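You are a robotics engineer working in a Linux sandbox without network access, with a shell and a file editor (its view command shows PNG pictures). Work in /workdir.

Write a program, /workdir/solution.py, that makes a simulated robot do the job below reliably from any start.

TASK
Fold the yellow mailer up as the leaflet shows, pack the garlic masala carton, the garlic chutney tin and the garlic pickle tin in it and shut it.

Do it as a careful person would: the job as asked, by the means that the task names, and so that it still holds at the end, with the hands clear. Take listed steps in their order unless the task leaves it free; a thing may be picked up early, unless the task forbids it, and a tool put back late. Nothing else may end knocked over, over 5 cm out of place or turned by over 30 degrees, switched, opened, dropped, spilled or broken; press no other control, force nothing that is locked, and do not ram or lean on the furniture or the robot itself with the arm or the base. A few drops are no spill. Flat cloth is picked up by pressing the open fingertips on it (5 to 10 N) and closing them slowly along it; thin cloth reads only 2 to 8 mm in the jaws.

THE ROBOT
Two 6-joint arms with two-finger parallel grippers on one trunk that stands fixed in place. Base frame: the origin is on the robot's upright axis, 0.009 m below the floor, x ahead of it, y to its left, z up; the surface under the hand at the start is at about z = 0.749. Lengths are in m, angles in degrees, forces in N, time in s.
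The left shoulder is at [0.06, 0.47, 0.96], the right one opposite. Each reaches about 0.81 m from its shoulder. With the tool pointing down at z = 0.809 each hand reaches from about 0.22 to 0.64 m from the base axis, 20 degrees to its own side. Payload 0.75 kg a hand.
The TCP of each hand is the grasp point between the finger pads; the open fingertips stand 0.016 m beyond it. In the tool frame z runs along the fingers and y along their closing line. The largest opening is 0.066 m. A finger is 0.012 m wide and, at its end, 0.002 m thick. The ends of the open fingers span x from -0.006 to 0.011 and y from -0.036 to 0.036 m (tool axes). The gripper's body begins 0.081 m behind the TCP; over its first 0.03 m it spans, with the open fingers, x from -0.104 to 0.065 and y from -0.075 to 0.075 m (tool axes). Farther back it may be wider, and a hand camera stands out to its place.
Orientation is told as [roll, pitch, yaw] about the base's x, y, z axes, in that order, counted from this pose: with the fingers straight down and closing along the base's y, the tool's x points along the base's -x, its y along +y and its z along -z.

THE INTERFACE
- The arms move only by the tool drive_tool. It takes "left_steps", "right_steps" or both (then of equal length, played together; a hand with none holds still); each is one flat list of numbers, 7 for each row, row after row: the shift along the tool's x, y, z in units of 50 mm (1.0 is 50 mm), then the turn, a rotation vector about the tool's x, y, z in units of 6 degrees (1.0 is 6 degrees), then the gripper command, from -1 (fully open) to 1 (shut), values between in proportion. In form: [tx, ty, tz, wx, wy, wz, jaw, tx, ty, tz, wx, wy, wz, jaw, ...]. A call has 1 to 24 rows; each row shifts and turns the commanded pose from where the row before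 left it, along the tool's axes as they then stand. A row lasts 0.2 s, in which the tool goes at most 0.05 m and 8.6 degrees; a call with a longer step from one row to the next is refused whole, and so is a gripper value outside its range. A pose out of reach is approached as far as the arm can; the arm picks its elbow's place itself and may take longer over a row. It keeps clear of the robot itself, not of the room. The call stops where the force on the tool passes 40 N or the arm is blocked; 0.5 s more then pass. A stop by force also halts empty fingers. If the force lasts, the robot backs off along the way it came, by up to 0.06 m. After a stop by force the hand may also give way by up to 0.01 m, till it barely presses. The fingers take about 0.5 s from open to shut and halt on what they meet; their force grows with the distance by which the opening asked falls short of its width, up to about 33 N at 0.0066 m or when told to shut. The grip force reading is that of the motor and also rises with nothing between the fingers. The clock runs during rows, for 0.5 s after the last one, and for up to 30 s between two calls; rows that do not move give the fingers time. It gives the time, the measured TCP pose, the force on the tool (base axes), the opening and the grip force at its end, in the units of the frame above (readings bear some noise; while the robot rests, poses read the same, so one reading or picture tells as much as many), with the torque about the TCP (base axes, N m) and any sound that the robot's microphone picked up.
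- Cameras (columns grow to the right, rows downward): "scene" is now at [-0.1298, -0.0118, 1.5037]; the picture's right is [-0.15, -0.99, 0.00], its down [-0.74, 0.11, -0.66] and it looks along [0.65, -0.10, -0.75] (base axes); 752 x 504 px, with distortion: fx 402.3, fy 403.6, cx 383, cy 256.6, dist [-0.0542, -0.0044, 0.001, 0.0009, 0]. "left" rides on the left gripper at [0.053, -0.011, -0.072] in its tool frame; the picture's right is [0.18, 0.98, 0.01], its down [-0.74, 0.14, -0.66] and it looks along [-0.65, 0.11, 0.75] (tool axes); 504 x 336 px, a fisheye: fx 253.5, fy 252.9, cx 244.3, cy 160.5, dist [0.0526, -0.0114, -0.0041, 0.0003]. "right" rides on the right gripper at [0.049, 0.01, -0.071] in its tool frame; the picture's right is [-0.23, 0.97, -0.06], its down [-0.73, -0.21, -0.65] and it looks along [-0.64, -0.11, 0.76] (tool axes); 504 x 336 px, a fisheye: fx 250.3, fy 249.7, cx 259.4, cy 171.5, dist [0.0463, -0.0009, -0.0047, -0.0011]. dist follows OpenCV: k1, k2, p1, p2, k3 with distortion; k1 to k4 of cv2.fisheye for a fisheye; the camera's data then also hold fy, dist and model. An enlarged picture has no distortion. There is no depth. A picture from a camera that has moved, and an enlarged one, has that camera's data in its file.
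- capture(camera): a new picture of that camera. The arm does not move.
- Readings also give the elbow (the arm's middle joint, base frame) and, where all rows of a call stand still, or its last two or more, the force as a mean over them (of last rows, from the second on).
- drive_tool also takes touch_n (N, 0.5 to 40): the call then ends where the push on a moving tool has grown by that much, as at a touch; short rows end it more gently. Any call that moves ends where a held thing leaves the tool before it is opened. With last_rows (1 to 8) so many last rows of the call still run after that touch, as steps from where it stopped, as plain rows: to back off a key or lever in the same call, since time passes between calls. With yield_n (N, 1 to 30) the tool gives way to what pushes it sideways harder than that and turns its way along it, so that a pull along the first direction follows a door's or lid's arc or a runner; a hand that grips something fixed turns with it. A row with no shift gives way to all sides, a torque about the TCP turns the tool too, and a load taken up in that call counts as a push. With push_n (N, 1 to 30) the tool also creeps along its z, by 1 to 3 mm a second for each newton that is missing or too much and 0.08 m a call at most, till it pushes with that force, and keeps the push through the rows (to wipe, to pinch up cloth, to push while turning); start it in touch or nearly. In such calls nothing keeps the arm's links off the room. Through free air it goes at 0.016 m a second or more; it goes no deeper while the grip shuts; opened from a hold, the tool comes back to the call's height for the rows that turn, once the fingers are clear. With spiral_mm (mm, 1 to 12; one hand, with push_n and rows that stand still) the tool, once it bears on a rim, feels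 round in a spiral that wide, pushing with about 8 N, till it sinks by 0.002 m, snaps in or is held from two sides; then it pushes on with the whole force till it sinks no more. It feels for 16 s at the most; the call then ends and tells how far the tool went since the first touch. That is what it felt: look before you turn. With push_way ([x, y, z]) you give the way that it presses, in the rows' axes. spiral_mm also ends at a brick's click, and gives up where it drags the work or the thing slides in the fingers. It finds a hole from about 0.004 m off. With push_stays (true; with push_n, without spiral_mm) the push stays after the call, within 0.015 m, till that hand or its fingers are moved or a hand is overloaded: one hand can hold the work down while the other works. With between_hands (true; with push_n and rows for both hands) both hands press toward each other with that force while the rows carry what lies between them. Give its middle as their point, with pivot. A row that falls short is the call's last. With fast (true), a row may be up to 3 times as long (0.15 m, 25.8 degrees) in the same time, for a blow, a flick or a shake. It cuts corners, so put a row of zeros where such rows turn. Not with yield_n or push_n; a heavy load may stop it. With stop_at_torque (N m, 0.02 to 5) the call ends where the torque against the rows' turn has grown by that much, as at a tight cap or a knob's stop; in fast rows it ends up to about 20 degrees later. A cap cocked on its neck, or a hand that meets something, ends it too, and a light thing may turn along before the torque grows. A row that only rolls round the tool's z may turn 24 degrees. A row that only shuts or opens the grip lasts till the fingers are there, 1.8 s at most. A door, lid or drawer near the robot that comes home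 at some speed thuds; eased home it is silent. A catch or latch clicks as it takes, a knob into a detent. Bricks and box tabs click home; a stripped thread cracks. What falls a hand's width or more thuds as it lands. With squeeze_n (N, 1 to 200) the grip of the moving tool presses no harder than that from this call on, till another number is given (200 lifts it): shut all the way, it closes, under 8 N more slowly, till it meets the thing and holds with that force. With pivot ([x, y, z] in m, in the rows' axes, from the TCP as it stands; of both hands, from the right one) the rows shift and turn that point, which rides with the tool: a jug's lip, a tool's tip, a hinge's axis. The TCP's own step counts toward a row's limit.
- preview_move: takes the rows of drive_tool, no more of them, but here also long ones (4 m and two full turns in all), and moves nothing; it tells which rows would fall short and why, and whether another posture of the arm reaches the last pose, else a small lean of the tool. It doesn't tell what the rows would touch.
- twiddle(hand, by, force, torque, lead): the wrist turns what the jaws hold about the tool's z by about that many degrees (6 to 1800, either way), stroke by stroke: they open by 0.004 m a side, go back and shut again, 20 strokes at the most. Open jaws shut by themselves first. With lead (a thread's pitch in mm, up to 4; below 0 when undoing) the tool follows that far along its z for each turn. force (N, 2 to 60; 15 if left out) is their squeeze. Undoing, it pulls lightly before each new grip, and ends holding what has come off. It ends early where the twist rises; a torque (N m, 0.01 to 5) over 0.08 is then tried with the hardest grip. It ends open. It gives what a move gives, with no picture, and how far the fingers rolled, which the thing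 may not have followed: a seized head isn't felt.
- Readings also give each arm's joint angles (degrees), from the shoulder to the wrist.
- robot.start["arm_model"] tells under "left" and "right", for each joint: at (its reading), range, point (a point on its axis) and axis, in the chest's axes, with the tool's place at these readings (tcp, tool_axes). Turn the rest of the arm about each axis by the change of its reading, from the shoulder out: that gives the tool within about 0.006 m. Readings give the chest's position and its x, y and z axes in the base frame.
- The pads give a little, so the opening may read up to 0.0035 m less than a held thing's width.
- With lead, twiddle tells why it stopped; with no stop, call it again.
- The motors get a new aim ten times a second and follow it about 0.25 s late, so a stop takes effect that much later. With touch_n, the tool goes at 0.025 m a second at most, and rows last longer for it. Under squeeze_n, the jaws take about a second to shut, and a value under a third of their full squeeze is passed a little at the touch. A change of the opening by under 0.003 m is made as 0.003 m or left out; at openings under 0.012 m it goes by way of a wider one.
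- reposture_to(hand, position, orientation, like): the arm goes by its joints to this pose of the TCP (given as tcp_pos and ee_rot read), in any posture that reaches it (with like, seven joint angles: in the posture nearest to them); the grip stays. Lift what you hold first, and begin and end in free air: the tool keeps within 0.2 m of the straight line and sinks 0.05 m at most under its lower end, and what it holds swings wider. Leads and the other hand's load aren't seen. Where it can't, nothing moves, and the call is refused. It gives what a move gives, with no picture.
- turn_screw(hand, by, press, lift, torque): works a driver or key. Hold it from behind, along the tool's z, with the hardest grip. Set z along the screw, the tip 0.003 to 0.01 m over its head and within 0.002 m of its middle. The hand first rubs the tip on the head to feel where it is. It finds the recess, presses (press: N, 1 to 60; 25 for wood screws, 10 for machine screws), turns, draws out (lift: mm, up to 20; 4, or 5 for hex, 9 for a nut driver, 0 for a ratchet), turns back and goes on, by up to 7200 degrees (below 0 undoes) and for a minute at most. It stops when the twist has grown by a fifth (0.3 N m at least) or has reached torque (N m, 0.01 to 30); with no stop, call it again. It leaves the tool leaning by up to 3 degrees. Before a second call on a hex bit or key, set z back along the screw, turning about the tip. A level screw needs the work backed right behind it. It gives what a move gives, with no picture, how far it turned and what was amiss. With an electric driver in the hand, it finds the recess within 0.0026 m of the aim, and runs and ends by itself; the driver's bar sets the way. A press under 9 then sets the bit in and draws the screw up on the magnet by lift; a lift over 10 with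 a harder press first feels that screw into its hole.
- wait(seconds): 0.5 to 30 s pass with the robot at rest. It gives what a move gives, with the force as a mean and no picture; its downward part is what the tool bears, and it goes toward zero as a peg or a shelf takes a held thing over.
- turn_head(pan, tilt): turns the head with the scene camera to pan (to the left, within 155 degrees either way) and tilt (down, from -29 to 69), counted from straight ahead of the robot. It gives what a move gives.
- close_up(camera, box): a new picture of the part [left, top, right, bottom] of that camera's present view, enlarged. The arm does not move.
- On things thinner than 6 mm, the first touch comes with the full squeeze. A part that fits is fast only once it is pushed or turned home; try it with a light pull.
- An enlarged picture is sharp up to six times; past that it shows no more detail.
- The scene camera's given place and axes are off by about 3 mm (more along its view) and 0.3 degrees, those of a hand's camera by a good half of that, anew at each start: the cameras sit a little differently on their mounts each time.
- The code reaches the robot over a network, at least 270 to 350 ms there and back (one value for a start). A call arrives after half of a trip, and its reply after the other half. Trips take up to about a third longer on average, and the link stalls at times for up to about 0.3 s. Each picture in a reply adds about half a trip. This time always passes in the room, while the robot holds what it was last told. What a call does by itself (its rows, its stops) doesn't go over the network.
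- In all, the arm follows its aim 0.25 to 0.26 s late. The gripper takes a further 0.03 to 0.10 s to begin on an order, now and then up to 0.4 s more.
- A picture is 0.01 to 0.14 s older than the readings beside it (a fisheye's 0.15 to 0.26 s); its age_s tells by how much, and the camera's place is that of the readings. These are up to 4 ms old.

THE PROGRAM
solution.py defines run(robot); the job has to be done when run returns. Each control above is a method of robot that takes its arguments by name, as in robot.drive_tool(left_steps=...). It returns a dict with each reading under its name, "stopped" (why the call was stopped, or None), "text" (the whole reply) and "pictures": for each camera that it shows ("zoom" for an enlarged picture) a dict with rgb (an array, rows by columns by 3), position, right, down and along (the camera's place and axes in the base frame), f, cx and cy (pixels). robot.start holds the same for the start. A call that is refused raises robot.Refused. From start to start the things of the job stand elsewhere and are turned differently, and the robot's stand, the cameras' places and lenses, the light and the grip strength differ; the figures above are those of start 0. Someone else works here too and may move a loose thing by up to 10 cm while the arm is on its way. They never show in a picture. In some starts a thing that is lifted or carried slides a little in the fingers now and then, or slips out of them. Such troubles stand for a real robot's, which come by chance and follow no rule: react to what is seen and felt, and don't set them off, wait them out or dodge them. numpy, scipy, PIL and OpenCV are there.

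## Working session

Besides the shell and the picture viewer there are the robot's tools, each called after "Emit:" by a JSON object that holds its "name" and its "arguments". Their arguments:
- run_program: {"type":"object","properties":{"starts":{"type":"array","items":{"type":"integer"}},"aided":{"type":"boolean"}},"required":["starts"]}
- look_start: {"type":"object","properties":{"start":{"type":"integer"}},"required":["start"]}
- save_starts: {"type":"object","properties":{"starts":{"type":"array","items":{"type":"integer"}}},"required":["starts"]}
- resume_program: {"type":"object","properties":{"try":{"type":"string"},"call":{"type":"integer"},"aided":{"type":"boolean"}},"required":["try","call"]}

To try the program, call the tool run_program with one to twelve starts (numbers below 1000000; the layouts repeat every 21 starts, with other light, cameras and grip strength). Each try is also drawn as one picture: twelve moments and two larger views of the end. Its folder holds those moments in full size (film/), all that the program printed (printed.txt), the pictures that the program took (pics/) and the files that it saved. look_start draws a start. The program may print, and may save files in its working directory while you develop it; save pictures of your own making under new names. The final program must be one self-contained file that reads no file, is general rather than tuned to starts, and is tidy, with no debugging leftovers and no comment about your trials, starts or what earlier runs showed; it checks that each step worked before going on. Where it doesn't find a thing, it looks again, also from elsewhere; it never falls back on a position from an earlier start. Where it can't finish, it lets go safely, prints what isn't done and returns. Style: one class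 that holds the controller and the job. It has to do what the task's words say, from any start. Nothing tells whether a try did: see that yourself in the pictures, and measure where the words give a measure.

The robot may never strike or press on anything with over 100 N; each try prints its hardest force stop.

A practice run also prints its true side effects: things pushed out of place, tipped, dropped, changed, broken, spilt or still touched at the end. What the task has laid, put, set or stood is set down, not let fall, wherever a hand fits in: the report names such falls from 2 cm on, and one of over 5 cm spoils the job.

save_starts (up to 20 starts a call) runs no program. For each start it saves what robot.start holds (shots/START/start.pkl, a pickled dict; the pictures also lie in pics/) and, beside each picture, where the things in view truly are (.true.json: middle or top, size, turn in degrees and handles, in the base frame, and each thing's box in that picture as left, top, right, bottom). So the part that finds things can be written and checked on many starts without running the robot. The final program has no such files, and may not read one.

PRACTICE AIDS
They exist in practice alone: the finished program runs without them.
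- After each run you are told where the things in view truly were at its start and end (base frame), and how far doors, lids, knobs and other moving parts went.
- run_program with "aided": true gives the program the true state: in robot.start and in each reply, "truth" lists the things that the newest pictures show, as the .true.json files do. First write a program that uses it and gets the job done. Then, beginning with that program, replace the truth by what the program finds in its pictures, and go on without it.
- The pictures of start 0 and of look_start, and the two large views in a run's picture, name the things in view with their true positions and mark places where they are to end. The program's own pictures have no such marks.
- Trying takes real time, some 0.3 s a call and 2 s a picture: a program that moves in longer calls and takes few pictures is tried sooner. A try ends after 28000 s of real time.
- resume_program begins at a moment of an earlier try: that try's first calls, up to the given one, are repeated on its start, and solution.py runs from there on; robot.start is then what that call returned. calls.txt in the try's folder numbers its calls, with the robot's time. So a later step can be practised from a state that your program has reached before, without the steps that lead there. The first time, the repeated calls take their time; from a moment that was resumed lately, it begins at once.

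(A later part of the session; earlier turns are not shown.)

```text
truly, at the start (base frame, m): yellow mailer middle [0.33, -0.029, 0.733], turned -88.0 degrees; garlic masala carton middle [0.367, -0.367, 0.741], turned 66.0 degrees; yellow mailer inside top [0.334, -0.029, 0.735], turned -88.0 degrees; garlic chutney tin middle [0.464, 0.24, 0.741], turned -104.0 degrees; garlic pickle tin middle [0.583, -0.153, 0.744], turned -82.0 degrees; yellow mailer left outer wall middle [0.326, 0.101, 0.733], turned to 0.0 degrees (shut 90.0, open 0.0); yellow mailer right inner wall middle [0.336, -0.228, 0.733], turned to 0.0 degrees (shut 90.0, open 0.0); yellow mailer right wall top middle [0.335, -0.194, 0.733], turned to 0.0 degrees (shut 90.0, open 0.0); yellow mailer left back ear middle [0.418, 0.096, 0.733], turned to 0.0 degrees (shut 90.0, open 0.0); yellow mailer left wall top middle [0.325, 0.136, 0.733], turned to 0.0 degrees (shut 90.0, open 0.0); yellow mailer right outer wall middle [0.334, -0.159, 0.733], turned to 0.0 degrees (shut 90.0, open 0.0); yellow mailer right back ear middle [0.426, -0.149, 0.733], turned to 0.0 degrees (shut 90.0, open 0.0); yellow mailer left inner wall middle [0.324, 0.17, 0.733], turned to 0.0 degrees (shut 90.0, open 0.0); yellow mailer back wall middle [0.423, -0.026, 0.733], turned to -0.0 degrees (shut 90.0, open 0.0); yellow mailer left front ear middle [0.235, 0.091, 0.733], turned to -0.0 degrees (shut 90.0, open 0.0); yellow mailer right front ear middle [0.242, -0.154, 0.733], turned to -0.0 degrees (shut 90.0, open 0.0)
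truly, at the end (base frame, m): yellow mailer middle [0.351, 0.001, 0.733], turned -75.0 degrees; garlic masala carton middle [0.346, 0.034, 0.744], turned -165.0 degrees; garlic chutney tin middle [0.343, -0.038, 0.744], turned -120.0 degrees; yellow mailer right wall top middle [0.376, -0.091, 0.797], turned to 88.0 degrees (shut 90.0, open 0.0); yellow mailer right front ear middle [0.343, -0.1, 0.764], turned to 89.5 degrees (shut 90.0, open 0.0); yellow mailer right outer wall middle [0.377, -0.094, 0.765], turned to 89.6 degrees (shut 90.0, open 0.0); yellow mailer right lid wing middle [0.374, -0.084, 0.771], turned to 89.1 degrees (shut 90.0, open 0.0); yellow mailer right inner wall middle [0.375, -0.088, 0.766], turned to 91.4 degrees (shut 90.0, open 0.0); yellow mailer front wall middle [0.291, -0.015, 0.765], turned to 89.3 degrees (shut 90.0, open 0.0); yellow mailer lid middle [0.351, 0.001, 0.794], turned to 91.1 degrees (shut 90.0, open 0.0); yellow mailer tuck flap middle [0.294, -0.015, 0.764], turned to 88.5 degrees (shut 90.0, open 0.0)
truly, parts that move: yellow mailer left outer wall turns from 90 (shut) to 0 (open) degrees: 0 at the start, -0.7 to 90.4 on the way, 89.6 at the end; yellow mailer right inner wall turns from 90 (shut) to 0 (open) degrees: 0 at the start, 0 to 100.2 on the way, 91.4 at the end; yellow mailer right wall top turns from 90 (shut) to 0 (open) degrees: 0 at the start, 0 to 98.5 on the way, 88 at the end; yellow mailer left back ear turns from 90 (shut) to 0 (open) degrees: 0 at the start, -3 to 133.5 on the way, 89.6 at the end; yellow mailer left wall top turns from 90 (shut) to 0 (open) degrees: 0 at the start, -0.1 to 98.5 on the way, 91.1 at the end; yellow mailer right outer wall turns from 90 (shut) to 0 (open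) degrees: 0 at the start, -0.3 to 90.4 on the way, 89.6 at the end; yellow mailer right back ear turns from 90 (shut) to 0 (open) degrees: 0 at the start, -21.7 to 134.1 on the way, 89.5 at the end; yellow mailer left inner wall turns from 90 (shut) to 0 (open) degrees: 0 at the start, -0.2 to 101.3 on the way, 88.3 at the end

start 107: the program ran to its end; ended at 1477 s after 590 calls; force stops 0; side effects: none; picture: runs/099_start107/film.png
truly, at the start (base frame, m): yellow mailer middle [0.255, 0.016, 0.733], turned -85.0 degrees; garlic masala carton middle [0.487, -0.255, 0.741], turned 176.0 degrees; yellow mailer inside top [0.259, 0.017, 0.734], turned -85.0 degrees; garlic chutney tin middle [0.466, -0.175, 0.741], turned 60.0 degrees; garlic pickle tin middle [0.539, 0.352, 0.744], turned 174.0 degrees; yellow mailer left back ear middle [0.336, 0.146, 0.733], turned to 0.0 degrees (shut 90.0, open 0.0); yellow mailer left lid wing middle [0.43, 0.142, 0.733], turned to 0.0 degrees (shut 90.0, open 0.0); yellow mailer right inner wall middle [0.272, -0.182, 0.733], turned to 0.0 degrees (shut 90.0, open 0.0); yellow mailer right back ear middle [0.356, -0.098, 0.733], turned to 0.0 degrees (shut 90.0, open 0.0); yellow mailer right wall top middle [0.269, -0.148, 0.733], turned to 0.0 degrees (shut 90.0, open 0.0); yellow mailer left wall top middle [0.241, 0.181, 0.733], turned to 0.0 degrees (shut 90.0, open 0.0); yellow mailer left outer wall middle [0.244, 0.146, 0.733], turned to 0.0 degrees (shut 90.0, open 0.0); yellow mailer left inner wall middle [0.238, 0.215, 0.733], turned to 0.0 degrees (shut 90.0, open 0.0); yellow mailer right outer wall middle [0.266, -0.113, 0.733], turned to 0.0 degrees (shut 90.0, open 0.0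); yellow mailer right lid wing middle [0.449, -0.078, 0.733], turned to 0.0 degrees (shut 90.0, open 0.0); yellow mailer back wall middle [0.348, 0.024, 0.733], turned to -0.0 degrees (shut 90.0, open 0.0)
truly, at the end (base frame, m): yellow mailer middle [0.366, -0.007, 0.733], turned -75.0 degrees; garlic pickle tin middle [0.406, -0.028, 0.747], turned 139.0 degrees; yellow mailer right wall top middle [0.39, -0.099, 0.796], turned to 88.9 degrees (shut 90.0, open 0.0); yellow mailer right outer wall middle [0.391, -0.102, 0.765], turned to 89.6 degrees (shut 90.0, open 0.0); yellow mailer right lid wing middle [0.388, -0.091, 0.77], turned to 89.1 degrees (shut 90.0, open 0.0); yellow mailer right inner wall middle [0.389, -0.095, 0.765], turned to 90.4 degrees (shut 90.0, open 0.0); yellow mailer front wall middle [0.306, -0.023, 0.764], turned to 89.4 degrees (shut 90.0, open 0.0); yellow mailer tuck flap middle [0.309, -0.022, 0.763], turned to 88.4 degrees (shut 90.0, open 0.0); yellow mailer lid middle [0.366, -0.007, 0.794], turned to 91.2 degrees (shut 90.0, open 0.0)
truly, parts that move: yellow mailer left back ear turns from 90 (shut) to 0 (open) degrees: 0 at the start, -21.8 to 134.7 on the way, 89.5 at the end; yellow mailer left lid wing turns from 90 (shut) to 0 (open) degrees: 0 at the start, 0 to 147.7 on the way, 89.1 at the end; yellow mailer right inner wall turns from 90 (shut) to 0 (open) degrees: 0 at the start, 0 to 98.5 on the way, 90.4 at the end; yellow mailer right back ear turns from 90 (shut) to 0 (open) degrees: 0 at the start, -2.8 to 135.1 on the way, 89.5 at the end; yellow mailer right wall top turns from 90 (shut) to 0 (open) degrees: 0 at the start, 0 to 98.5 on the way, 88.9 at the end; yellow mailer left wall top turns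 from 90 (shut) to 0 (open) degrees: 0 at the start, 0 to 98.4 on the way, 88.5 at the end; yellow mailer left outer wall turns from 90 (shut) to 0 (open) degrees: 0 at the start, -0.1 to 90.4 on the way, 89.6 at the end; yellow mailer left inner wall turns from 90 (shut) to 0 (open) degrees: 0 at the start, 0 to 101.5 on the way, 90.8 at the end

start 108: the program ran to its end; ended at 404 s after 231 calls; force stops 0; side effects: parcel hangs over the edge; picture: runs/099_start108/film.png
truly, at the start (base frame, m): yellow mailer middle [0.341, 0.027, 0.741], turned -94.0 degrees; garlic masala carton middle [0.335, 0.35, 0.75], turned -116.0 degrees; yellow mailer inside top [0.345, 0.027, 0.743], turned -94.0 degrees; garlic chutney tin middle [0.393, -0.288, 0.749], turned -113.0 degrees; garlic pickle tin middle [0.505, -0.345, 0.751], turned 167.0 degrees; yellow mailer left outer wall middle [0.35, 0.157, 0.741], turned to 0.0 degrees (shut 90.0, open 0.0); yellow mailer left wall top middle [0.353, 0.192, 0.741], turned to 0.0 degrees (shut 90.0, open 0.0); yellow mailer left front ear middle [0.258, 0.156, 0.741], turned to -0.0 degrees (shut 90.0, open 0.0); yellow mailer left inner wall middle [0.355, 0.226, 0.741], turned to 0.0 degrees (shut 90.0, open 0.0); yellow mailer left back ear middle [0.441, 0.143, 0.741], turned to 0.0 degrees (shut 90.0, open 0.0); yellow mailer front wall middle [0.249, 0.034, 0.741], turned to 0.0 degrees (shut 90.0, open 0.0); yellow mailer right inner wall middle [0.328, -0.171, 0.741], turned to 0.0 degrees (shut 90.0, open 0.0); yellow mailer back wall middle [0.434, 0.021, 0.741], turned to -0.0 degrees (shut 90.0, open 0.0); yellow mailer right wall top middle [0.33, -0.137, 0.741], turned to 0.0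 degrees (shut 90.0, open 0.0); yellow mailer right back ear middle [0.424, -0.101, 0.741], turned to 0.0 degrees (shut 90.0, open 0.0); yellow mailer right outer wall middle [0.332, -0.102, 0.741], turned to 0.0 degrees (shut 90.0, open 0.0)
truly, at the end (base frame, m): yellow mailer middle [0.212, 0.046, 0.741], turned -77.0 degrees; garlic masala carton middle [0.329, 0.381, 0.75], turned -116.0 degrees; yellow mailer inside top [0.216, 0.047, 0.743], turned -77.0 degrees; garlic chutney tin middle [0.434, -0.422, 0.749], turned -113.0 degrees; garlic pickle tin middle [0.539, -0.376, 0.751], turned 167.0 degrees; yellow mailer left back ear middle [0.274, 0.183, 0.754], turned to 26.2 degrees (shut 90.0, open 0.0); yellow mailer left lid wing middle [0.367, 0.195, 0.741], turned to 0.1 degrees (shut 90.0, open 0.0); yellow mailer left inner wall middle [0.167, 0.24, 0.741], turned to 0.0 degrees (shut 90.0, open 0.0); yellow mailer left wall top middle [0.175, 0.206, 0.741], turned to -0.1 degrees (shut 90.0, open 0.0); yellow mailer left outer wall middle [0.182, 0.172, 0.741], turned to 0.0 degrees (shut 90.0, open 0.0); yellow mailer right inner wall middle [0.257, -0.148, 0.743], turned to 0.2 degrees (shut 90.0, open 0.0); yellow mailer lid middle [0.391, 0.087, 0.741], turned to 0.0 degrees (shut 90.0, open 0.0); yellow mailer back wall middle [0.303, 0.067, 0.741], turned to -0.0 degrees (shut 90.0, open 0.0); yellow mailer tuck flap middle [0.477, 0.107, 0.741], turned to 0.1 degrees (shut 90.0, open 0.0); yellow mailer right wall top middle [0.249, -0.115, 0.742], turned to 0.3 degrees (shut 90.0, open 0.0); yellow mailer left front ear middle [0.095, 0.144, 0.742], turned to -0.2 degrees (shut 90.0, open 0.0)
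truly, parts that move: yellow mailer left outer wall turns from 90 (shut) to 0 (open) degrees: 0 at the start, -0.1 to 0.1 on the way, 0 at the end; yellow mailer left wall top turns from 90 (shut) to 0 (open) degrees: 0 at the start, -0.1 to 0 on the way, -0.1 at the end; yellow mailer left front ear turns from 90 (shut) to 0 (open) degrees: -0 at the start, -0.2 to -0 on the way, -0.2 at the end; yellow mailer left inner wall turns from 90 (shut) to 0 (open) degrees: 0 at the start, -0.1 to 0 on the way, 0 at the end; yellow mailer left back ear turns from 90 (shut) to 0 (open) degrees: 0 at the start, 0 to 45.1 on the way, 26.2 at the end; yellow mailer front wall turns from 90 (shut) to 0 (open) degrees: 0 at the start, 0 to 0.6 on the way, 0.6 at the end; yellow mailer right inner wall turns from 90 (shut) to 0 (open) degrees: 0 at the start, 0 to 0.2 on the way, 0.2 at the end; yellow mailer back wall turns from 90 (shut) to 0 (open) degrees: -0 at the start, -0.1 to 3.3 on the way, -0 at the end
Trouble with raising the back wall: the left hand has met something.
Trouble with raising the back wall: the left hand has met something.
Trouble with raising the back wall: the left hand has met something.
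Trouble with raising the back wall: the left hand has met something.
Trouble with raising the back wall: the left hand has met something.
Not done: raising the back wall, raising the front wall, folding the right ears in, folding the left ears in, raising the left outer wall, rolling the left inner wall in, raising the right outer wall, rolling the right inner wall in, packing the pickle tin, packing the chutney tin, packing the masala carton, folding the left wing, folding the right wing, folding the tuck flap, shutting the lid.

start 109: the program ran to its end; ended at 1482 s after 611 calls; force stops 0; side effects: none; picture: runs/099_start109/film.png
truly, at the start (base frame, m): yellow mailer middle [0.305, 0.143, 0.736], turned -79.0 degrees; garlic masala carton middle [0.401, -0.194, 0.744], turned -89.0 degrees; yellow mailer inside top [0.308, 0.144, 0.737], turned -79.0 degrees; garlic chutney tin middle [0.572, -0.171, 0.745], turned 99.0 degrees; garlic pickle tin middle [0.368, 0.451, 0.747], turned -88.0 degrees; yellow mailer left lid wing middle [0.465, 0.287, 0.736], turned to 0.0 degrees (shut 90.0, open 0.0); yellow mailer left back ear middle [0.37, 0.281, 0.736], turned to 0.0 degrees (shut 90.0, open 0.0); yellow mailer lid middle [0.485, 0.179, 0.736], turned to -0.0 degrees (shut 90.0, open 0.0); yellow mailer back wall middle [0.396, 0.161, 0.736], turned to -0.0 degrees (shut 90.0, open 0.0); yellow mailer right inner wall middle [0.344, -0.053, 0.736], turned to 0.0 degrees (shut 90.0, open 0.0); yellow mailer right wall top middle [0.337, -0.019, 0.736], turned to 0.0 degrees (shut 90.0, open 0.0); yellow mailer left outer wall middle [0.279, 0.27, 0.736], turned to 0.0 degrees (shut 90.0, open 0.0); yellow mailer left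 wall top middle [0.272, 0.304, 0.736], turned to 0.0 degrees (shut 90.0, open 0.0); yellow mailer right outer wall middle [0.33, 0.015, 0.736], turned to 0.0 degrees (shut 90.0, open 0.0); yellow mailer left inner wall middle [0.265, 0.338, 0.736], turned to 0.0 degrees (shut 90.0, open 0.0); yellow mailer tuck flap middle [0.571, 0.196, 0.736], turned to -0.0 degrees (shut 90.0, open 0.0)
truly, at the end (base frame, m): yellow mailer middle [0.356, 0.002, 0.736], turned -75.0 degrees; garlic chutney tin middle [0.339, -0.03, 0.748], turned 145.0 degrees; garlic pickle tin middle [0.392, -0.02, 0.75], turned -100.0 degrees; yellow mailer right wall top middle [0.38, -0.09, 0.799], turned to 88.8 degrees (shut 90.0, open 0.0); yellow mailer right outer wall middle [0.381, -0.093, 0.768], turned to 89.6 degrees (shut 90.0, open 0.0); yellow mailer right lid wing middle [0.379, -0.082, 0.773], turned to 89.1 degrees (shut 90.0, open 0.0); yellow mailer right inner wall middle [0.379, -0.086, 0.768], turned to 90.5 degrees (shut 90.0, open 0.0); yellow mailer front wall middle [0.296, -0.013, 0.767], turned to 89.4 degrees (shut 90.0, open 0.0); yellow mailer tuck flap middle [0.299, -0.013, 0.766], turned to 88.4 degrees (shut 90.0, open 0.0); yellow mailer lid middle [0.356, 0.003, 0.797], turned to 91.2 degrees (shut 90.0, open 0.0)
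truly, parts that move: yellow mailer left lid wing turns from 90 (shut) to 0 (open) degrees: 0 at the start, 0 to 147 on the way, 89.1 at the end; yellow mailer left back ear turns from 90 (shut) to 0 (open) degrees: 0 at the start, -22.2 to 134.5 on the way, 89.5 at the end; yellow mailer lid turns from 90 (shut) to 0 (open) degrees: -0 at the start, -11.4 to 91.4 on the way, 91.2 at the end; yellow mailer back wall turns from 90 (shut) to 0 (open) degrees: -0 at the start, -0.1 to 143 on the way, 91 at the end; yellow mailer right inner wall turns from 90 (shut) to 0 (open) degrees: 0 at the start, -0.2 to 101.8 on the way, 90.5 at the end; yellow mailer right wall top turns from 90 (shut) to 0 (open) degrees: 0 at the start, -0.1 to 95.9 on the way, 88.8 at the end; yellow mailer left outer wall turns from 90 (shut) to 0 (open) degrees: 0 at the start, -0.5 to 90.4 on the way, 89.6 at the end; yellow mailer left wall top turns from 90 (shut) to 0 (open) degrees: 0 at the start, 0 to 98.2 on the way, 89.3 at the end

start 110: the program ran to its end; ended at 1483 s after 590 calls; force stops 0; side effects: none; picture: runs/099_start110/film.png
truly, at the start (base frame, m): yellow mailer middle [0.316, -0.104, 0.733], turned -108.0 degrees; garlic masala carton middle [0.422, -0.447, 0.741], turned -122.0 degrees; yellow mailer inside top [0.32, -0.105, 0.734], turned -108.0 degrees; garlic chutney tin middle [0.625, 0.207, 0.742], turned -135.0 degrees; garlic pickle tin middle [0.241, -0.396, 0.743], turned 140.0 degrees; yellow mailer right inner wall middle [0.255, -0.293, 0.733], turned to 0.0 degrees (shut 90.0, open 0.0); yellow mailer right wall top middle [0.266, -0.26, 0.733], turned to 0.0 degrees (shut 90.0, open 0.0); yellow mailer right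 back ear middle [0.366, -0.248, 0.733], turned to 0.0 degrees (shut 90.0, open 0.0); yellow mailer right outer wall middle [0.276, -0.227, 0.733], turned to 0.0 degrees (shut 90.0, open 0.0); yellow mailer right lid wing middle [0.459, -0.266, 0.733], turned to 0.0 degrees (shut 90.0, open 0.0); yellow mailer right front ear middle [0.192, -0.192, 0.733], turned to -0.0 degrees (shut 90.0, open 0.0); yellow mailer left outer wall middle [0.356, 0.02, 0.733], turned to 0.0 degrees (shut 90.0, open 0.0); yellow mailer left wall top middle [0.367, 0.053, 0.733], turned to 0.0 degrees (shut 90.0, open 0.0); yellow mailer back wall middle [0.405, -0.132, 0.733], turned to -0.0 degrees (shut 90.0, open 0.0); yellow mailer left inner wall middle [0.378, 0.086, 0.733], turned to 0.0 degrees (shut 90.0, open 0.0); yellow mailer left front ear middle [0.267, 0.041, 0.733], turned to -0.0 degrees (shut 90.0, open 0.0)
truly, at the end (base frame, m): yellow mailer middle [0.357, -0.005, 0.733], turned -76.0 degrees; garlic masala carton middle [0.354, 0.027, 0.744], turned 14.0 degrees; garlic chutney tin middle [0.343, -0.041, 0.745], turned -159.0 degrees; yellow mailer right wall top middle [0.38, -0.097, 0.796], turned to 88.9 degrees (shut 90.0, open 0.0); yellow mailer right front ear middle [0.347, -0.105, 0.763], turned to 89.5 degrees (shut 90.0, open 0.0); yellow mailer right outer wall middle [0.381, -0.1, 0.765], turned to 89.6 degrees (shut 90.0, open 0.0); yellow mailer right lid wing middle [0.379, -0.089, 0.77], turned to 89.1 degrees (shut 90.0, open 0.0); yellow mailer right inner wall middle [0.379, -0.093, 0.765], turned to 90.5 degrees (shut 90.0, open 0.0); yellow mailer front wall middle [0.297, -0.02, 0.764], turned to 89.4 degrees (shut 90.0, open 0.0);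 yellow mailer tuck flap middle [0.3, -0.019, 0.763], turned to 88.4 degrees (shut 90.0, open 0.0); yellow mailer lid middle [0.357, -0.005, 0.794], turned to 91.2 degrees (shut 90.0, open 0.0)
truly, parts that move: yellow mailer right inner wall turns from 90 (shut) to 0 (open) degrees: 0 at the start, -0.1 to 100.7 on the way, 90.5 at the end; yellow mailer right wall top turns from 90 (shut) to 0 (open) degrees: 0 at the start, -0.7 to 98.3 on the way, 88.9 at the end; yellow mailer right back ear turns from 90 (shut) to 0 (open) degrees: 0 at the start, -23.4 to 134.3 on the way, 89.5 at the end; yellow mailer right outer wall turns from 90 (shut) to 0 (open) degrees: 0 at the start, -0.2 to 90.4 on the way, 89.6 at the end; yellow mailer right lid wing turns from 90 (shut) to 0 (open) degrees: 0 at the start, 0 to 148.9 on the way, 89.1 at the end; yellow mailer right front ear turns from 90 (shut) to 0 (open) degrees: -0 at the start, -18.2 to 136.5 on the way, 89.5 at the end; yellow mailer left outer wall turns from 90 (shut) to 0 (open) degrees: 0 at the start, -0.3 to 90.4 on the way, 89.6 at the end; yellow mailer left wall top turns from 90 (shut) to 0 (open) degrees: 0 at the start, -0.9 to 98.1 on the way, 92.6 at the end

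start 111: the program ran to its end; ended at 1524 s after 596 calls; force stops 0; side effects: none; picture: runs/099_start111/film.png
truly, at the start (base frame, m): yellow mailer middle [0.349, 0.083, 0.739], turned -82.0 degrees; garlic masala carton middle [0.6, -0.141, 0.748], turned -141.0 degrees; yellow mailer inside top [0.353, 0.084, 0.74], turned -82.0 degrees; garlic chutney tin middle [0.398, 0.481, 0.747], turned -89.0 degrees; garlic pickle tin middle [0.503, -0.187, 0.749], turned 155.0 degrees; yellow mailer left outer wall middle [0.331, 0.212, 0.739], turned to 0.0 degrees (shut 90.0, open 0.0); yellow mailer left wall top middle [0.326, 0.246, 0.739], turned to 0.0 degrees (shut 90.0, open 0.0); yellow mailer left back ear middle [0.423, 0.217, 0.739], turned to 0.0 degrees (shut 90.0, open 0.0); yellow mailer left inner wall middle [0.322, 0.28, 0.739], turned to 0.0 degrees (shut 90.0, open 0.0); yellow mailer left front ear middle [0.241, 0.192, 0.739], turned to -0.0 degrees (shut 90.0, open 0.0); yellow mailer back wall middle [0.441, 0.096, 0.739], turned to -0.0 degrees (shut 90.0, open 0.0); yellow mailer right front ear middle [0.275, -0.051, 0.739], turned to -0.0 degrees (shut 90.0, open 0.0); yellow mailer left lid wing middle [0.518, 0.218, 0.739], turned to 0.0 degrees (shut 90.0, open 0.0); yellow mailer right outer wall middle [0.367, -0.046, 0.739], turned to 0.0 degrees (shut 90.0, open 0.0); yellow mailer right wall top middle [0.372, -0.08, 0.739], turned to 0.0 degrees (shut 90.0, open 0.0); yellow mailer front wall middle [0.257, 0.07, 0.739], turned to 0.0 degrees (shut 90.0, open 0.0)
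truly, at the end (base frame, m): yellow mailer middle [0.358, -0.002, 0.739], turned -74.0 degrees; garlic masala carton middle [0.351, 0.031, 0.751], turned -165.0 degrees; garlic chutney tin middle [0.347, -0.038, 0.75], turned -174.0 degrees; yellow mailer right wall top middle [0.383, -0.094, 0.802], turned to 89.5 degrees (shut 90.0, open 0.0); yellow mailer right front ear middle [0.35, -0.103, 0.769], turned to 89.5 degrees (shut 90.0, open 0.0); yellow mailer right outer wall middle [0.384, -0.097, 0.77], turned to 89.6 degrees (shut 90.0, open 0.0); yellow mailer right lid wing middle [0.382, -0.086, 0.776], turned to 89.1 degrees (shut 90.0, open 0.0); yellow mailer right inner wall middle [0.382, -0.09, 0.771], turned to 89.8 degrees (shut 90.0, open 0.0); yellow mailer right back ear middle [0.416, -0.084, 0.768], turned to 89.6 degrees (shut 90.0, open 0.0); yellow mailer front wall middle [0.298, -0.019, 0.77], turned to 89.3 degrees (shut 90.0, open 0.0); yellow mailer tuck flap middle [0.301, -0.018, 0.769], turned to 88.5 degrees (shut 90.0, open 0.0); yellow mailer lid middle [0.358, -0.002, 0.799], turned to 91.1 degrees (shut 90.0, open 0.0)
truly, parts that move: yellow mailer left outer wall turns from 90 (shut) to 0 (open) degrees: 0 at the start, -0.1 to 90.4 on the way, 89.6 at the end; yellow mailer left wall top turns from 90 (shut) to 0 (open) degrees: 0 at the start, 0 to 98.1 on the way, 90.2 at the end; yellow mailer left back ear turns from 90 (shut) to 0 (open) degrees: 0 at the start, -22.9 to 134 on the way, 89.5 at the end; yellow mailer left inner wall turns from 90 (shut) to 0 (open) degrees: 0 at the start, -0.2 to 100.6 on the way, 89.1 at the end; yellow mailer left front ear turns from 90 (shut) to 0 (open) degrees: -0 at the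 start, -11.4 to 136.2 on the way, 89.5 at the end; yellow mailer back wall turns from 90 (shut) to 0 (open) degrees: -0 at the start, -0 to 142.9 on the way, 91.1 at the end; yellow mailer right front ear turns from 90 (shut) to 0 (open) degrees: -0 at the start, -22.1 to 135.7 on the way, 89.5 at the end; yellow mailer left lid wing turns from 90 (shut) to 0 (open) degrees: 0 at the start, 0 to 148.7 on the way, 89.1 at the end

start 112: the program ran to its end; ended at 1470 s after 586 calls; force stops 0; side effects: none; picture: runs/099_start112/film.png
truly, at the start (base frame, m): yellow mailer middle [0.293, 0.086, 0.745], turned -92.0 degrees; garlic masala carton middle [0.432, -0.348, 0.753], turned -95.0 degrees; yellow mailer inside top [0.297, 0.086, 0.746], turned -92.0 degrees; garlic chutney tin middle [0.511, -0.147, 0.754], turned -148.0 degrees; garlic pickle tin middle [0.346, 0.41, 0.756], turned 104.0 degrees; yellow mailer right inner wall middle [0.285, -0.113, 0.745], turned to 0.0 degrees (shut 90.0, open 0.0); yellow mailer right wall top middle [0.286, -0.078, 0.745], turned to 0.0 degrees (shut 90.0, open 0.0); yellow mailer right outer wall middle [0.288, -0.044, 0.745], turned to 0.0 degrees (shut 90.0, open 0.0); yellow mailer right back ear middle [0.38, -0.04, 0.745], turned to 0.0 degrees (shut 90.0, open 0.0); yellow mailer left back ear middle [0.39, 0.205, 0.745], turned to 0.0 degrees (shut 90.0, open 0.0); yellow mailer left outer wall middle [0.299, 0.216, 0.745], turned to 0.0 degrees (shut 90.0, open 0.0); yellow mailer left wall top middle [0.3, 0.251, 0.745], turned to 0.0 degrees (shut 90.0, open 0.0); yellow mailer left inner wall middle [0.302, 0.285, 0.745], turned to 0.0 degrees (shut 90.0, open 0.0);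 yellow mailer right front ear middle [0.197, -0.032, 0.745], turned to -0.0 degrees (shut 90.0, open 0.0); yellow mailer back wall middle [0.386, 0.082, 0.745], turned to -0.0 degrees (shut 90.0, open 0.0); yellow mailer left lid wing middle [0.483, 0.189, 0.745], turned to 0.0 degrees (shut 90.0, open 0.0)
truly, at the end (base frame, m): yellow mailer middle [0.35, -0.001, 0.745], turned -76.0 degrees; garlic pickle tin middle [0.387, -0.027, 0.759], turned 78.0 degrees; yellow mailer right wall top middle [0.372, -0.094, 0.808], turned to 89.2 degrees (shut 90.0, open 0.0); yellow mailer right front ear middle [0.339, -0.102, 0.775], turned to 89.5 degrees (shut 90.0, open 0.0); yellow mailer right outer wall middle [0.373, -0.097, 0.776], turned to 89.6 degrees (shut 90.0, open 0.0); yellow mailer right lid wing middle [0.37, -0.086, 0.782], turned to 89.1 degrees (shut 90.0, open 0.0); yellow mailer right inner wall middle [0.371, -0.09, 0.777], turned to 90.1 degrees (shut 90.0, open 0.0); yellow mailer front wall middle [0.289, -0.016, 0.776], turned to 89.2 degrees (shut 90.0, open 0.0); yellow mailer tuck flap middle [0.292, -0.015, 0.775], turned to 88.6 degrees (shut 90.0, open 0.0); yellow mailer lid middle [0.35, -0.001, 0.805], turned to 91.0 degrees (shut 90.0, open 0.0); yellow mailer back wall middle [0.409, 0.013, 0.776], turned to 91.2 degrees (shut 90.0, open 0.0)
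truly, parts that move: yellow mailer right inner wall turns from 90 (shut) to 0 (open) degrees: 0 at the start, -0.2 to 101.4 on the way, 90.1 at the end; yellow mailer right wall top turns from 90 (shut) to 0 (open) degrees: 0 at the start, -0.1 to 96 on the way, 89.2 at the end; yellow mailer right outer wall turns from 90 (shut) to 0 (open) degrees: 0 at the start, -1.6 to 90.4 on the way, 89.6 at the end; yellow mailer right back ear turns from 90 (shut) to 0 (open) degrees: 0 at the start, -6.5 to 134.3 on the way, 89.5 at the end; yellow mailer left back ear turns from 90 (shut) to 0 (open) degrees: 0 at the start, -23.3 to 134.7 on the way, 89.5 at the end; yellow mailer left outer wall turns from 90 (shut) to 0 (open) degrees: 0 at the start, -1.9 to 90.4 on the way, 89.6 at the end; yellow mailer left wall top turns from 90 (shut) to 0 (open) degrees: 0 at the start, 0 to 98.5 on the way, 89.7 at the end; yellow mailer left inner wall turns from 90 (shut) to 0 (open) degrees: 0 at the start, -0.1 to 99.8 on the way, 89.6 at the end

start 118: the program ran to its end; ended at 1548 s after 643 calls; force stops 0; side effects: none; picture: runs/099_start118/film.png
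truly, at the start (base frame, m): yellow mailer middle [0.239, 0.029, 0.738], turned -68.0 degrees; garlic masala carton middle [0.43, 0.324, 0.746], turned 62.0 degrees; yellow mailer inside top [0.243, 0.031, 0.739], turned -68.0 degrees; garlic chutney tin middle [0.678, -0.166, 0.747], turned 42.0 degrees; garlic pickle tin middle [0.586, -0.187, 0.748], turned 95.0 degrees; yellow mailer right inner wall middle [0.315, -0.155, 0.738], turned to 0.0 degrees (shut 90.0, open 0.0); yellow mailer left back ear middle [0.277, 0.178, 0.738], turned to 0.0 degrees (shut 90.0, open 0.0); yellow mailer right wall top middle [0.302, -0.123, 0.738], turned to 0.0 degrees (shut 90.0, open 0.0); yellow mailer left lid wing middle [0.369, 0.202, 0.738], turned to 0.0 degrees (shut 90.0, open 0.0); yellow mailer back wall middle [0.325, 0.065, 0.738], turned to -0.0 degrees (shut 90.0, open 0.0); yellow mailer right outer wall middle [0.289, -0.091, 0.738], turned to 0.0 degrees (shut 90.0, open 0.0); yellow mailer lid middle [0.41, 0.1, 0.738], turned to -0.0 degrees (shut 90.0, open 0.0); yellow mailer right back ear middle [0.371, -0.049, 0.738], turned to 0.0 degrees (shut 90.0, open 0.0); yellow mailer right front ear middle [0.201, -0.119, 0.738], turned to -0.0 degrees (shut 90.0, open 0.0); yellow mailer left outer wall middle [0.19, 0.15, 0.738], turned to 0.0 degrees (shut 90.0, open 0.0); yellow mailer left wall top middle [0.176, 0.182, 0.738], turned to 0.0 degrees (shut 90.0, open 0.0)
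truly, at the end (base frame, m): yellow mailer middle [0.364, 0.003, 0.738], turned -75.0 degrees; garlic masala carton middle [0.357, 0.041, 0.749], turned 14.0 degrees; garlic chutney tin middle [0.355, -0.031, 0.75], turned 57.0 degrees; garlic pickle tin middle [0.406, -0.023, 0.751], turned -171.0 degrees; yellow mailer right wall top middle [0.389, -0.089, 0.801], turned to 89.9 degrees (shut 90.0, open 0.0); yellow mailer right front ear middle [0.356, -0.098, 0.769], turned to 89.5 degrees (shut 90.0, open 0.0); yellow mailer right outer wall middle [0.39, -0.092, 0.77], turned to 89.6 degrees (shut 90.0, open 0.0); yellow mailer right lid wing middle [0.387, -0.081, 0.775], turned to 89.9 degrees (shut 90.0, open 0.0); yellow mailer right inner wall middle [0.388, -0.085, 0.77], turned to 89.5 degrees (shut 90.0, open 0.0); yellow mailer front wall middle [0.304, -0.014, 0.769], turned to 89.3 degrees (shut 90.0, open 0.0); yellow mailer tuck flap middle [0.307, -0.013, 0.768], turned to 88.5 degrees (shut 90.0, open 0.0); yellow mailer lid middle [0.364, 0.003, 0.799], turned to 91.1 degrees (shut 90.0, open 0.0)
truly, parts that move: yellow mailer right inner wall turns from 90 (shut) to 0 (open) degrees: 0 at the start, 0 to 104.4 on the way, 89.5 at the end; yellow mailer left back ear turns from 90 (shut) to 0 (open) degrees: 0 at the start, -22.9 to 134.8 on the way, 89.5 at the end; yellow mailer right wall top turns from 90 (shut) to 0 (open) degrees: 0 at the start, 0 to 98.9 on the way, 89.9 at the end; yellow mailer left lid wing turns from 90 (shut) to 0 (open) degrees: 0 at the start, 0 to 148.6 on the way, 89.1 at the end; yellow mailer back wall turns from 90 (shut) to 0 (open) degrees: -0 at the start, -0 to 144.3 on the way, 91.1 at the end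; yellow mailer right outer wall turns from 90 (shut) to 0 (open) degrees: 0 at the start, -0.2 to 90.4 on the way, 89.6 at the end; yellow mailer lid turns from 90 (shut) to 0 (open) degrees: -0 at the start, -8 to 91.1 on the way, 91.1 at the end; yellow mailer right back ear turns from 90 (shut) to 0 (open) degrees: 0 at the start, -7.8 to 134.3 on the way, 89.5 at the end

start 119: the program ran to its end; ended at 1644 s after 669 calls; force stops 0; side effects: none; picture: runs/099_start119/film.png
truly, at the start (base frame, m): yellow mailer middle [0.278, 0.023, 0.732], turned -59.0 degrees; garlic masala carton middle [0.43, 0.392, 0.741], turned 89.0 degrees; yellow mailer inside top [0.281, 0.025, 0.733], turned -59.0 degrees; garlic chutney tin middle [0.212, -0.271, 0.74], turned 117.0 degrees; garlic pickle tin middle [0.38, -0.308, 0.743], turned -135.0 degrees; yellow mailer left lid wing middle [0.381, 0.212, 0.732], turned to 0.0 degrees (shut 90.0, open 0.0); yellow mailer left back ear middle [0.294, 0.175, 0.732], turned to 0.0 degrees (shut 90.0, open 0.0); yellow mailer lid middle [0.436, 0.117, 0.732], turned to -0.0 degrees (shut 90.0, open 0.0); yellow mailer back wall middle [0.358, 0.07, 0.732], turned to -0.0 degrees (shut 90.0, open 0.0); yellow mailer tuck flap middle [0.512, 0.161, 0.732], turned to -0.0 degrees (shut 90.0, open 0.0); yellow mailer left outer wall middle [0.211, 0.135, 0.732], turned to 0.0 degrees (shut 90.0, open 0.0); yellow mailer left wall top middle [0.194, 0.165, 0.732], turned to 0.0 degrees (shut 90.0, open 0.0); yellow mailer right lid wing middle [0.493, 0.022, 0.732], turned to 0.0 degrees (shut 90.0, open 0.0); yellow mailer left inner wall middle [0.176, 0.195, 0.732], turned to 0.0 degrees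 (shut 90.0, open 0.0); yellow mailer right wall top middle [0.361, -0.119, 0.732], turned to 0.0 degrees (shut 90.0, open 0.0); yellow mailer right outer wall middle [0.344, -0.089, 0.732], turned to 0.0 degrees (shut 90.0, open 0.0)
truly, at the end (base frame, m): yellow mailer middle [0.354, -0.003, 0.732], turned -76.0 degrees; garlic masala carton middle [0.351, 0.033, 0.744], turned 14.0 degrees; garlic chutney tin middle [0.347, -0.039, 0.743], turned -174.0 degrees; garlic pickle tin middle [0.395, -0.024, 0.746], turned -68.0 degrees; yellow mailer right wall top middle [0.378, -0.095, 0.795], turned to 89.2 degrees (shut 90.0, open 0.0); yellow mailer right front ear middle [0.344, -0.104, 0.762], turned to 89.5 degrees (shut 90.0, open 0.0); yellow mailer right outer wall middle [0.379, -0.099, 0.764], turned to 89.6 degrees (shut 90.0, open 0.0); yellow mailer right lid wing middle [0.376, -0.088, 0.769], turned to 89.2 degrees (shut 90.0, open 0.0); yellow mailer right inner wall middle [0.377, -0.092, 0.764], turned to 90.1 degrees (shut 90.0, open 0.0); yellow mailer right back ear middle [0.41, -0.087, 0.762], turned to 89.6 degrees (shut 90.0, open 0.0); yellow mailer front wall middle [0.294, -0.018, 0.763], turned to 89.4 degrees (shut 90.0, open 0.0); yellow mailer lid middle [0.355, -0.003, 0.793], turned to 91.2 degrees (shut 90.0, open 0.0); yellow mailer tuck flap middle [0.297, -0.018, 0.762], turned to 88.4 degrees (shut 90.0, open 0.0)
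truly, parts that move: yellow mailer left lid wing turns from 90 (shut) to 0 (open) degrees: 0 at the start, 0 to 148.1 on the way, 89.1 at the end; yellow mailer left back ear turns from 90 (shut) to 0 (open) degrees: 0 at the start, -23.4 to 134 on the way, 89.5 at the end; yellow mailer lid turns from 90 (shut) to 0 (open) degrees: -0 at the start, -9 to 91.3 on the way, 91.2 at the end; yellow mailer back wall turns from 90 (shut) to 0 (open) degrees: -0 at the start, -0.1 to 144 on the way, 91 at the end; yellow mailer tuck flap turns from 90 (shut) to 0 (open) degrees: -0 at the start, -26.3 to 130.1 on the way, 88.4 at the end; yellow mailer left outer wall turns from 90 (shut) to 0 (open) degrees: 0 at the start, -2 to 90.4 on the way, 89.6 at the end; yellow mailer left wall top turns from 90 (shut) to 0 (open) degrees: 0 at the start, 0 to 98.3 on the way, 89.4 at the end; yellow mailer right lid wing turns from 90 (shut) to 0 (open) degrees: 0 at the start, -0.8 to 149.1 on the way, 89.2 at the end
```

View /workdir/runs/099_start108/film.png

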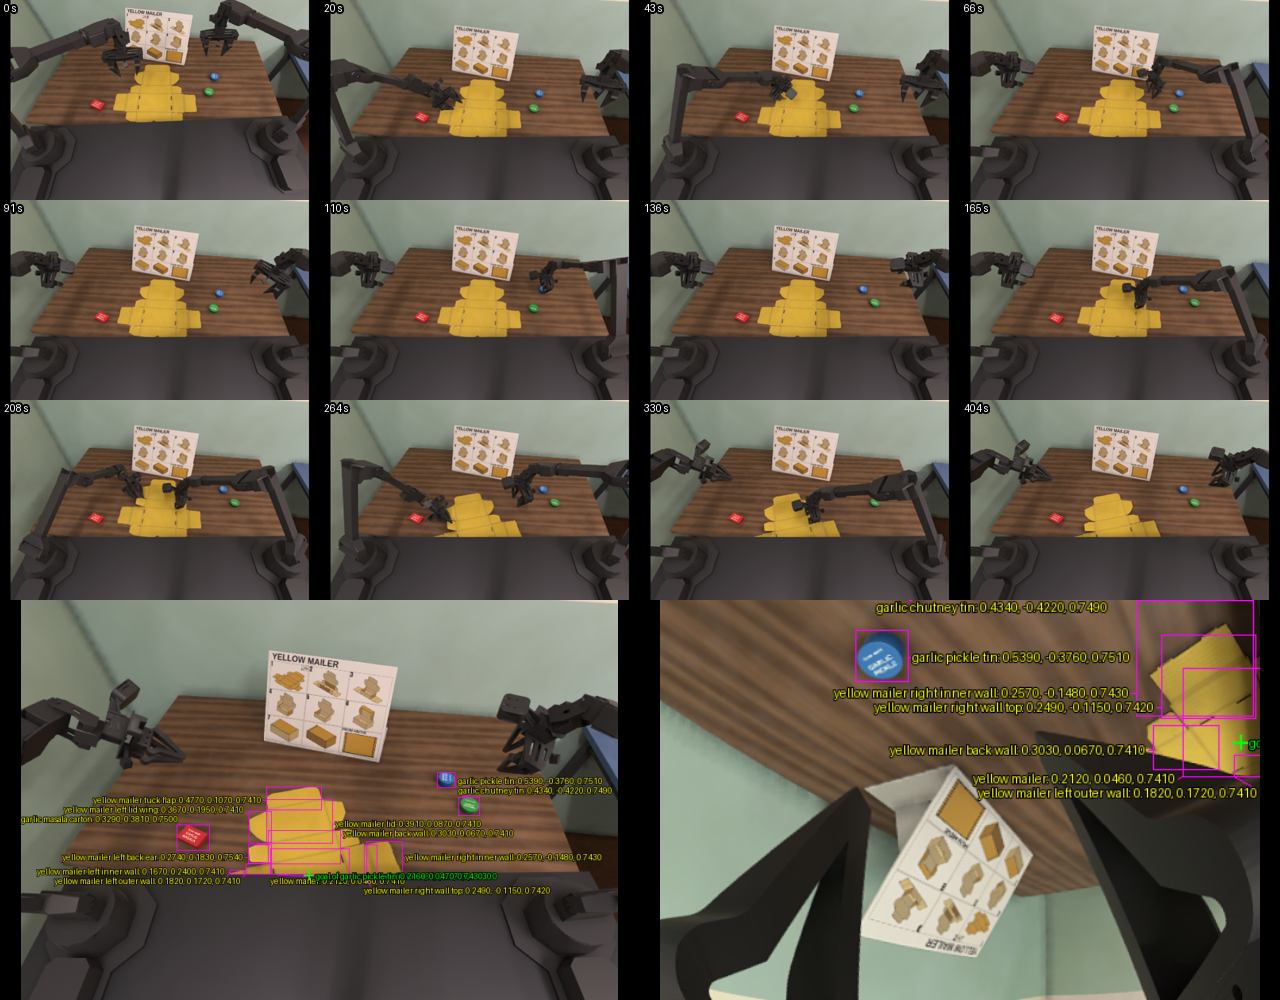

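```bash
cd /workdir; cp solution.py /tmp/solution_099.py; cut -c1-200 runs/099_start108/calls.txt | sed -n 95,175p
```

```text
95 146.6 s drive_tool
96 148.4 s drive_tool
97 150.1 s drive_tool
98 151.8 s drive_tool
99 153.2 s drive_tool
100 155.1 s drive_tool
101 155.5 s capture
102 158.2 s drive_tool
103 158.5 s close_up
104 161.4 s drive_tool
105 162.5 s drive_tool
106 165.1 s drive_tool
107 165.5 s close_up
108 171.7 s drive_tool
109 173.1 s drive_tool
110 174.6 s drive_tool
111 175.6 s drive_tool
112 177.0 s drive_tool
113 178.7 s drive_tool
114 180.7 s drive_tool
115 185.3 s drive_tool
116 188.2 s drive_tool
117 188.6 s close_up
118 193.9 s drive_tool
119 195.9 s reposture_to
120 201.6 s drive_tool
121 204.4 s drive_tool
122 205.7 s drive_tool
123 207.5 s drive_tool
124 209.2 s drive_tool
125 210.8 s drive_tool
126 212.8 s drive_tool
127 215.6 s drive_tool
128 217.9 s drive_tool
129 223.5 s drive_tool
130 227.5 s drive_tool
131 229.3 s drive_tool
132 231.6 s drive_tool
133 232.8 s drive_tool
134 234.4 s drive_tool
135 235.5 s reposture_to
136 237.3 s drive_tool
137 237.7 s close_up
138 238.4 s close_up
139 239.3 s close_up
140 240.7 s reposture_to
141 243.4 s drive_tool
142 243.7 s close_up
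143 246.6 s drive_tool
144 247.7 s drive_tool
145 250.3 s drive_tool
146 250.7 s close_up
147 253.4 s drive_tool
148 254.6 s drive_tool
149 256.4 s drive_tool
150 258.1 s drive_tool
151 259.5 s drive_tool
152 261.6 s drive_tool
153 264.4 s drive_tool
154 267.0 s drive_tool
155 269.8 s drive_tool
156 271.5 s drive_tool
157 273.7 s drive_tool
158 275.0 s drive_tool
159 277.0 s drive_tool
160 278.0 s reposture_to
161 280.1 s drive_tool
162 280.4 s close_up
163 281.9 s reposture_to
164 284.5 s drive_tool
165 284.9 s close_up
166 287.8 s drive_tool
167 288.8 s drive_tool
168 291.5 s drive_tool
169 291.8 s close_up
170 294.5 s drive_tool
171 295.8 s drive_tool
172 297.6 s drive_tool
173 299.2 s drive_tool
174 300.6 s drive_tool
175 302.7 s drive_tool
```

```bash
cd /workdir && export OMP_NUM_THREADS=1 && ls runs/099_start108/pics | head -12; cat runs/099_start108/pics/002_scene.json | head -c 700; echo; cat tools/scenes.py | cut -c1-260; cat tools/shots.py | cut -c1-260 | head -30
```

```text
000_left.json
000_left.png
000_right.json
000_right.png
000_scene.json
000_scene.png
006_scene.json
006_scene.png
007_zoom.json
007_zoom.png
008_zoom.json
008_zoom.png

"""replay spot() on all recorded scene pictures and saved starts; optional extra cast"""
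exec(open('/workdir/tools/rp.py').read())
import json
C=pickle.load(open('/tmp/spots_all.pkl','rb')); E=[]; bad=0
for r,L in C.items():
    for v,name,who in L:
        if v['cam']!='scene': continue
        G=truth_of(v['truth'])[2].get(name)
        view=load(v); res=[]
        for w in (view,J.balanced(view)):
            ok=J.spot(name,w,(480,0),(300,600)); res.append(J.goods[name][:2,3]-(0 if G is None else G[:2]) if ok else None)
        if G is None:
            if any(x is not None for x in res): print(r,v['n'],name,'hidden',res)
            continue
        if any(x is None or norm(x)>16 for x in res): print(r,v['n'],name,G,res)
        else: E.append(np.ravel(res))
print(len(E),np.sqrt(np.mean(np.square(E),0)))
"""blank, table and leaflet on the saved start pictures"""
exec(open('/workdir/tools/rp.py').read())
import json
out={}
for d in sorted(glob.glob('/workdir/shots/*'),key=lambda d:int(d.split('/')[-1])):
    s=int(d.split('/')[-1])
    if (s%21)%2!=int(sys.argv[1]): continue
    st=pickle.load(open(d+'/start.pkl','rb')); Fake.start=st; j=MailerJob(Fake()); j.robot.out=st
    j.scene=j.picture('scene'); j.zoom=lambda b:j.scene
    M,F,G=truth_of(json.load(open(d+'/pics/000_scene.true.json'))['things'])
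    guess=pose([340,0,745]); j.mailer=j.search(j.scene,guess,guess[:3,3],[140,200,0,0,0,55])
    try: j.look(height=30); j.look(height=5)
    except RuntimeError as e: print(s,e); continue
    est=np.r_[j.mailer[:3,3],heading(j.mailer)]; j.find_table(); j.find_leaflet()
    e=0 if M is None else abs(est-M[:4]).max()
    out.setdefault(s%21,[]).append(f"{s}: M{np.int32(est[[0,1,3]])} e{e:.0f} t{heading(j.table):.0f} L"+('-' if j.leaflet is None else f'{j.leaflet[0,3]:.0f},{heading(j.leaflet):.0f}'))
for k,v in out.items(): print(' | '.join(v))cat: runs/099_start108/pics/002_scene.json: No such file or directory
```

```bash
cd /workdir && export OMP_NUM_THREADS=1 && cat tools/rp.py | cut -c1-240; cat runs/099_start108/pics/006_scene.json | tr -d ' \n' | head -c 600
```

```text
"""replay helpers"""
import sys,pickle,glob,os,re
exec(compile(''.join(open(f).read() for f in sorted(glob.glob('/workdir/src/?_*.py'))),'job','exec'))
_d=open('/workdir/tools/debug.py').read(); exec(_d[_d.index('TN='):_d.index('LOG=')]); exec(_d[_d.index('def truth_of'):_d.index('class Debug')])
np.set_printoptions(precision=1,suppress=True,linewidth=200)
def views(run):
    out=[]; d=glob.glob(f'/workdir/runs/{run}')[0]
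    with open(d+'/views.pkl','rb') as f:
        while f.peek(1): v=pickle.load(f); v['n']=v['state']['n']; out.append(v)
    F=[f for n,f in sorted((int(os.path.basename(f).split('_')[0]),f) for f in glob.glob(d+'/pics/*.png'))][-len(out):]
    for v,f in zip(out,F): v['file']=f; assert v['cam'] in f
    return out
class Fake:
    start=pickle.load(open('/workdir/shots/0/start.pkl','rb'))
    def capture(s,camera): return s.out
    def close_up(s,camera,box): return s.out
J=MailerJob(Fake())
def load(v,j=J):
    import copy
    j.__dict__.update(copy.deepcopy(v['state'])); w={k:x for k,x in v['view'].items() if k not in('pose','mount','arms')}; w['rgb']=cv2.imread(v['file'])[...,::-1].copy(); j.robot.out={'pictures':{v['cam']:w},**v['state']['reply']}
    if j.scene: j.scene['yellow']=np.zeros((504,752))
    return j.picture('scene',1) if v['cam']=='zoom' else j.picture(v['cam'])
def draw(view,place,folds,k=1,j=J):
    im=cv2.resize(view['rgb'][...,::-1],None,fx=k,fy=k)
    for p in j.outline(view,place,folds)[1]: cv2.circle(im,tuple(np.int32((p+.5)*k)),1,(0,0,255),-1)
    return im
def grid(ims,cols,f='/workdir/v/a.png',w=None):
    H,W=ims[0].shape[:2]
    if w: H,W=H*w//W,w
    ims=[cv2.resize(i,(W,H),interpolation=cv2.INTER_AREA) for i in ims]; ims+=[ims[0]*0]*(-len(ims)%cols); cv2.imwrite(f,np.vstack([np.hstack(ims[i:i+cols]) for i in range(0,len(ims),cols)]))
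{"position":[-0.1319,0.0002,1.4995],"right":[0.0016,-1.0,0.0],"down":[-0.7877,-0.0012,-0.6161],"along":[0.6161,0.001,-0.7877],"f":394.8,"cx":385.2,"cy":253.4,"fy":393.6,"dist":[-0.0379,0.0085,-0.0007,0.0006,0],"model":"radial","age_s":0.046}
```

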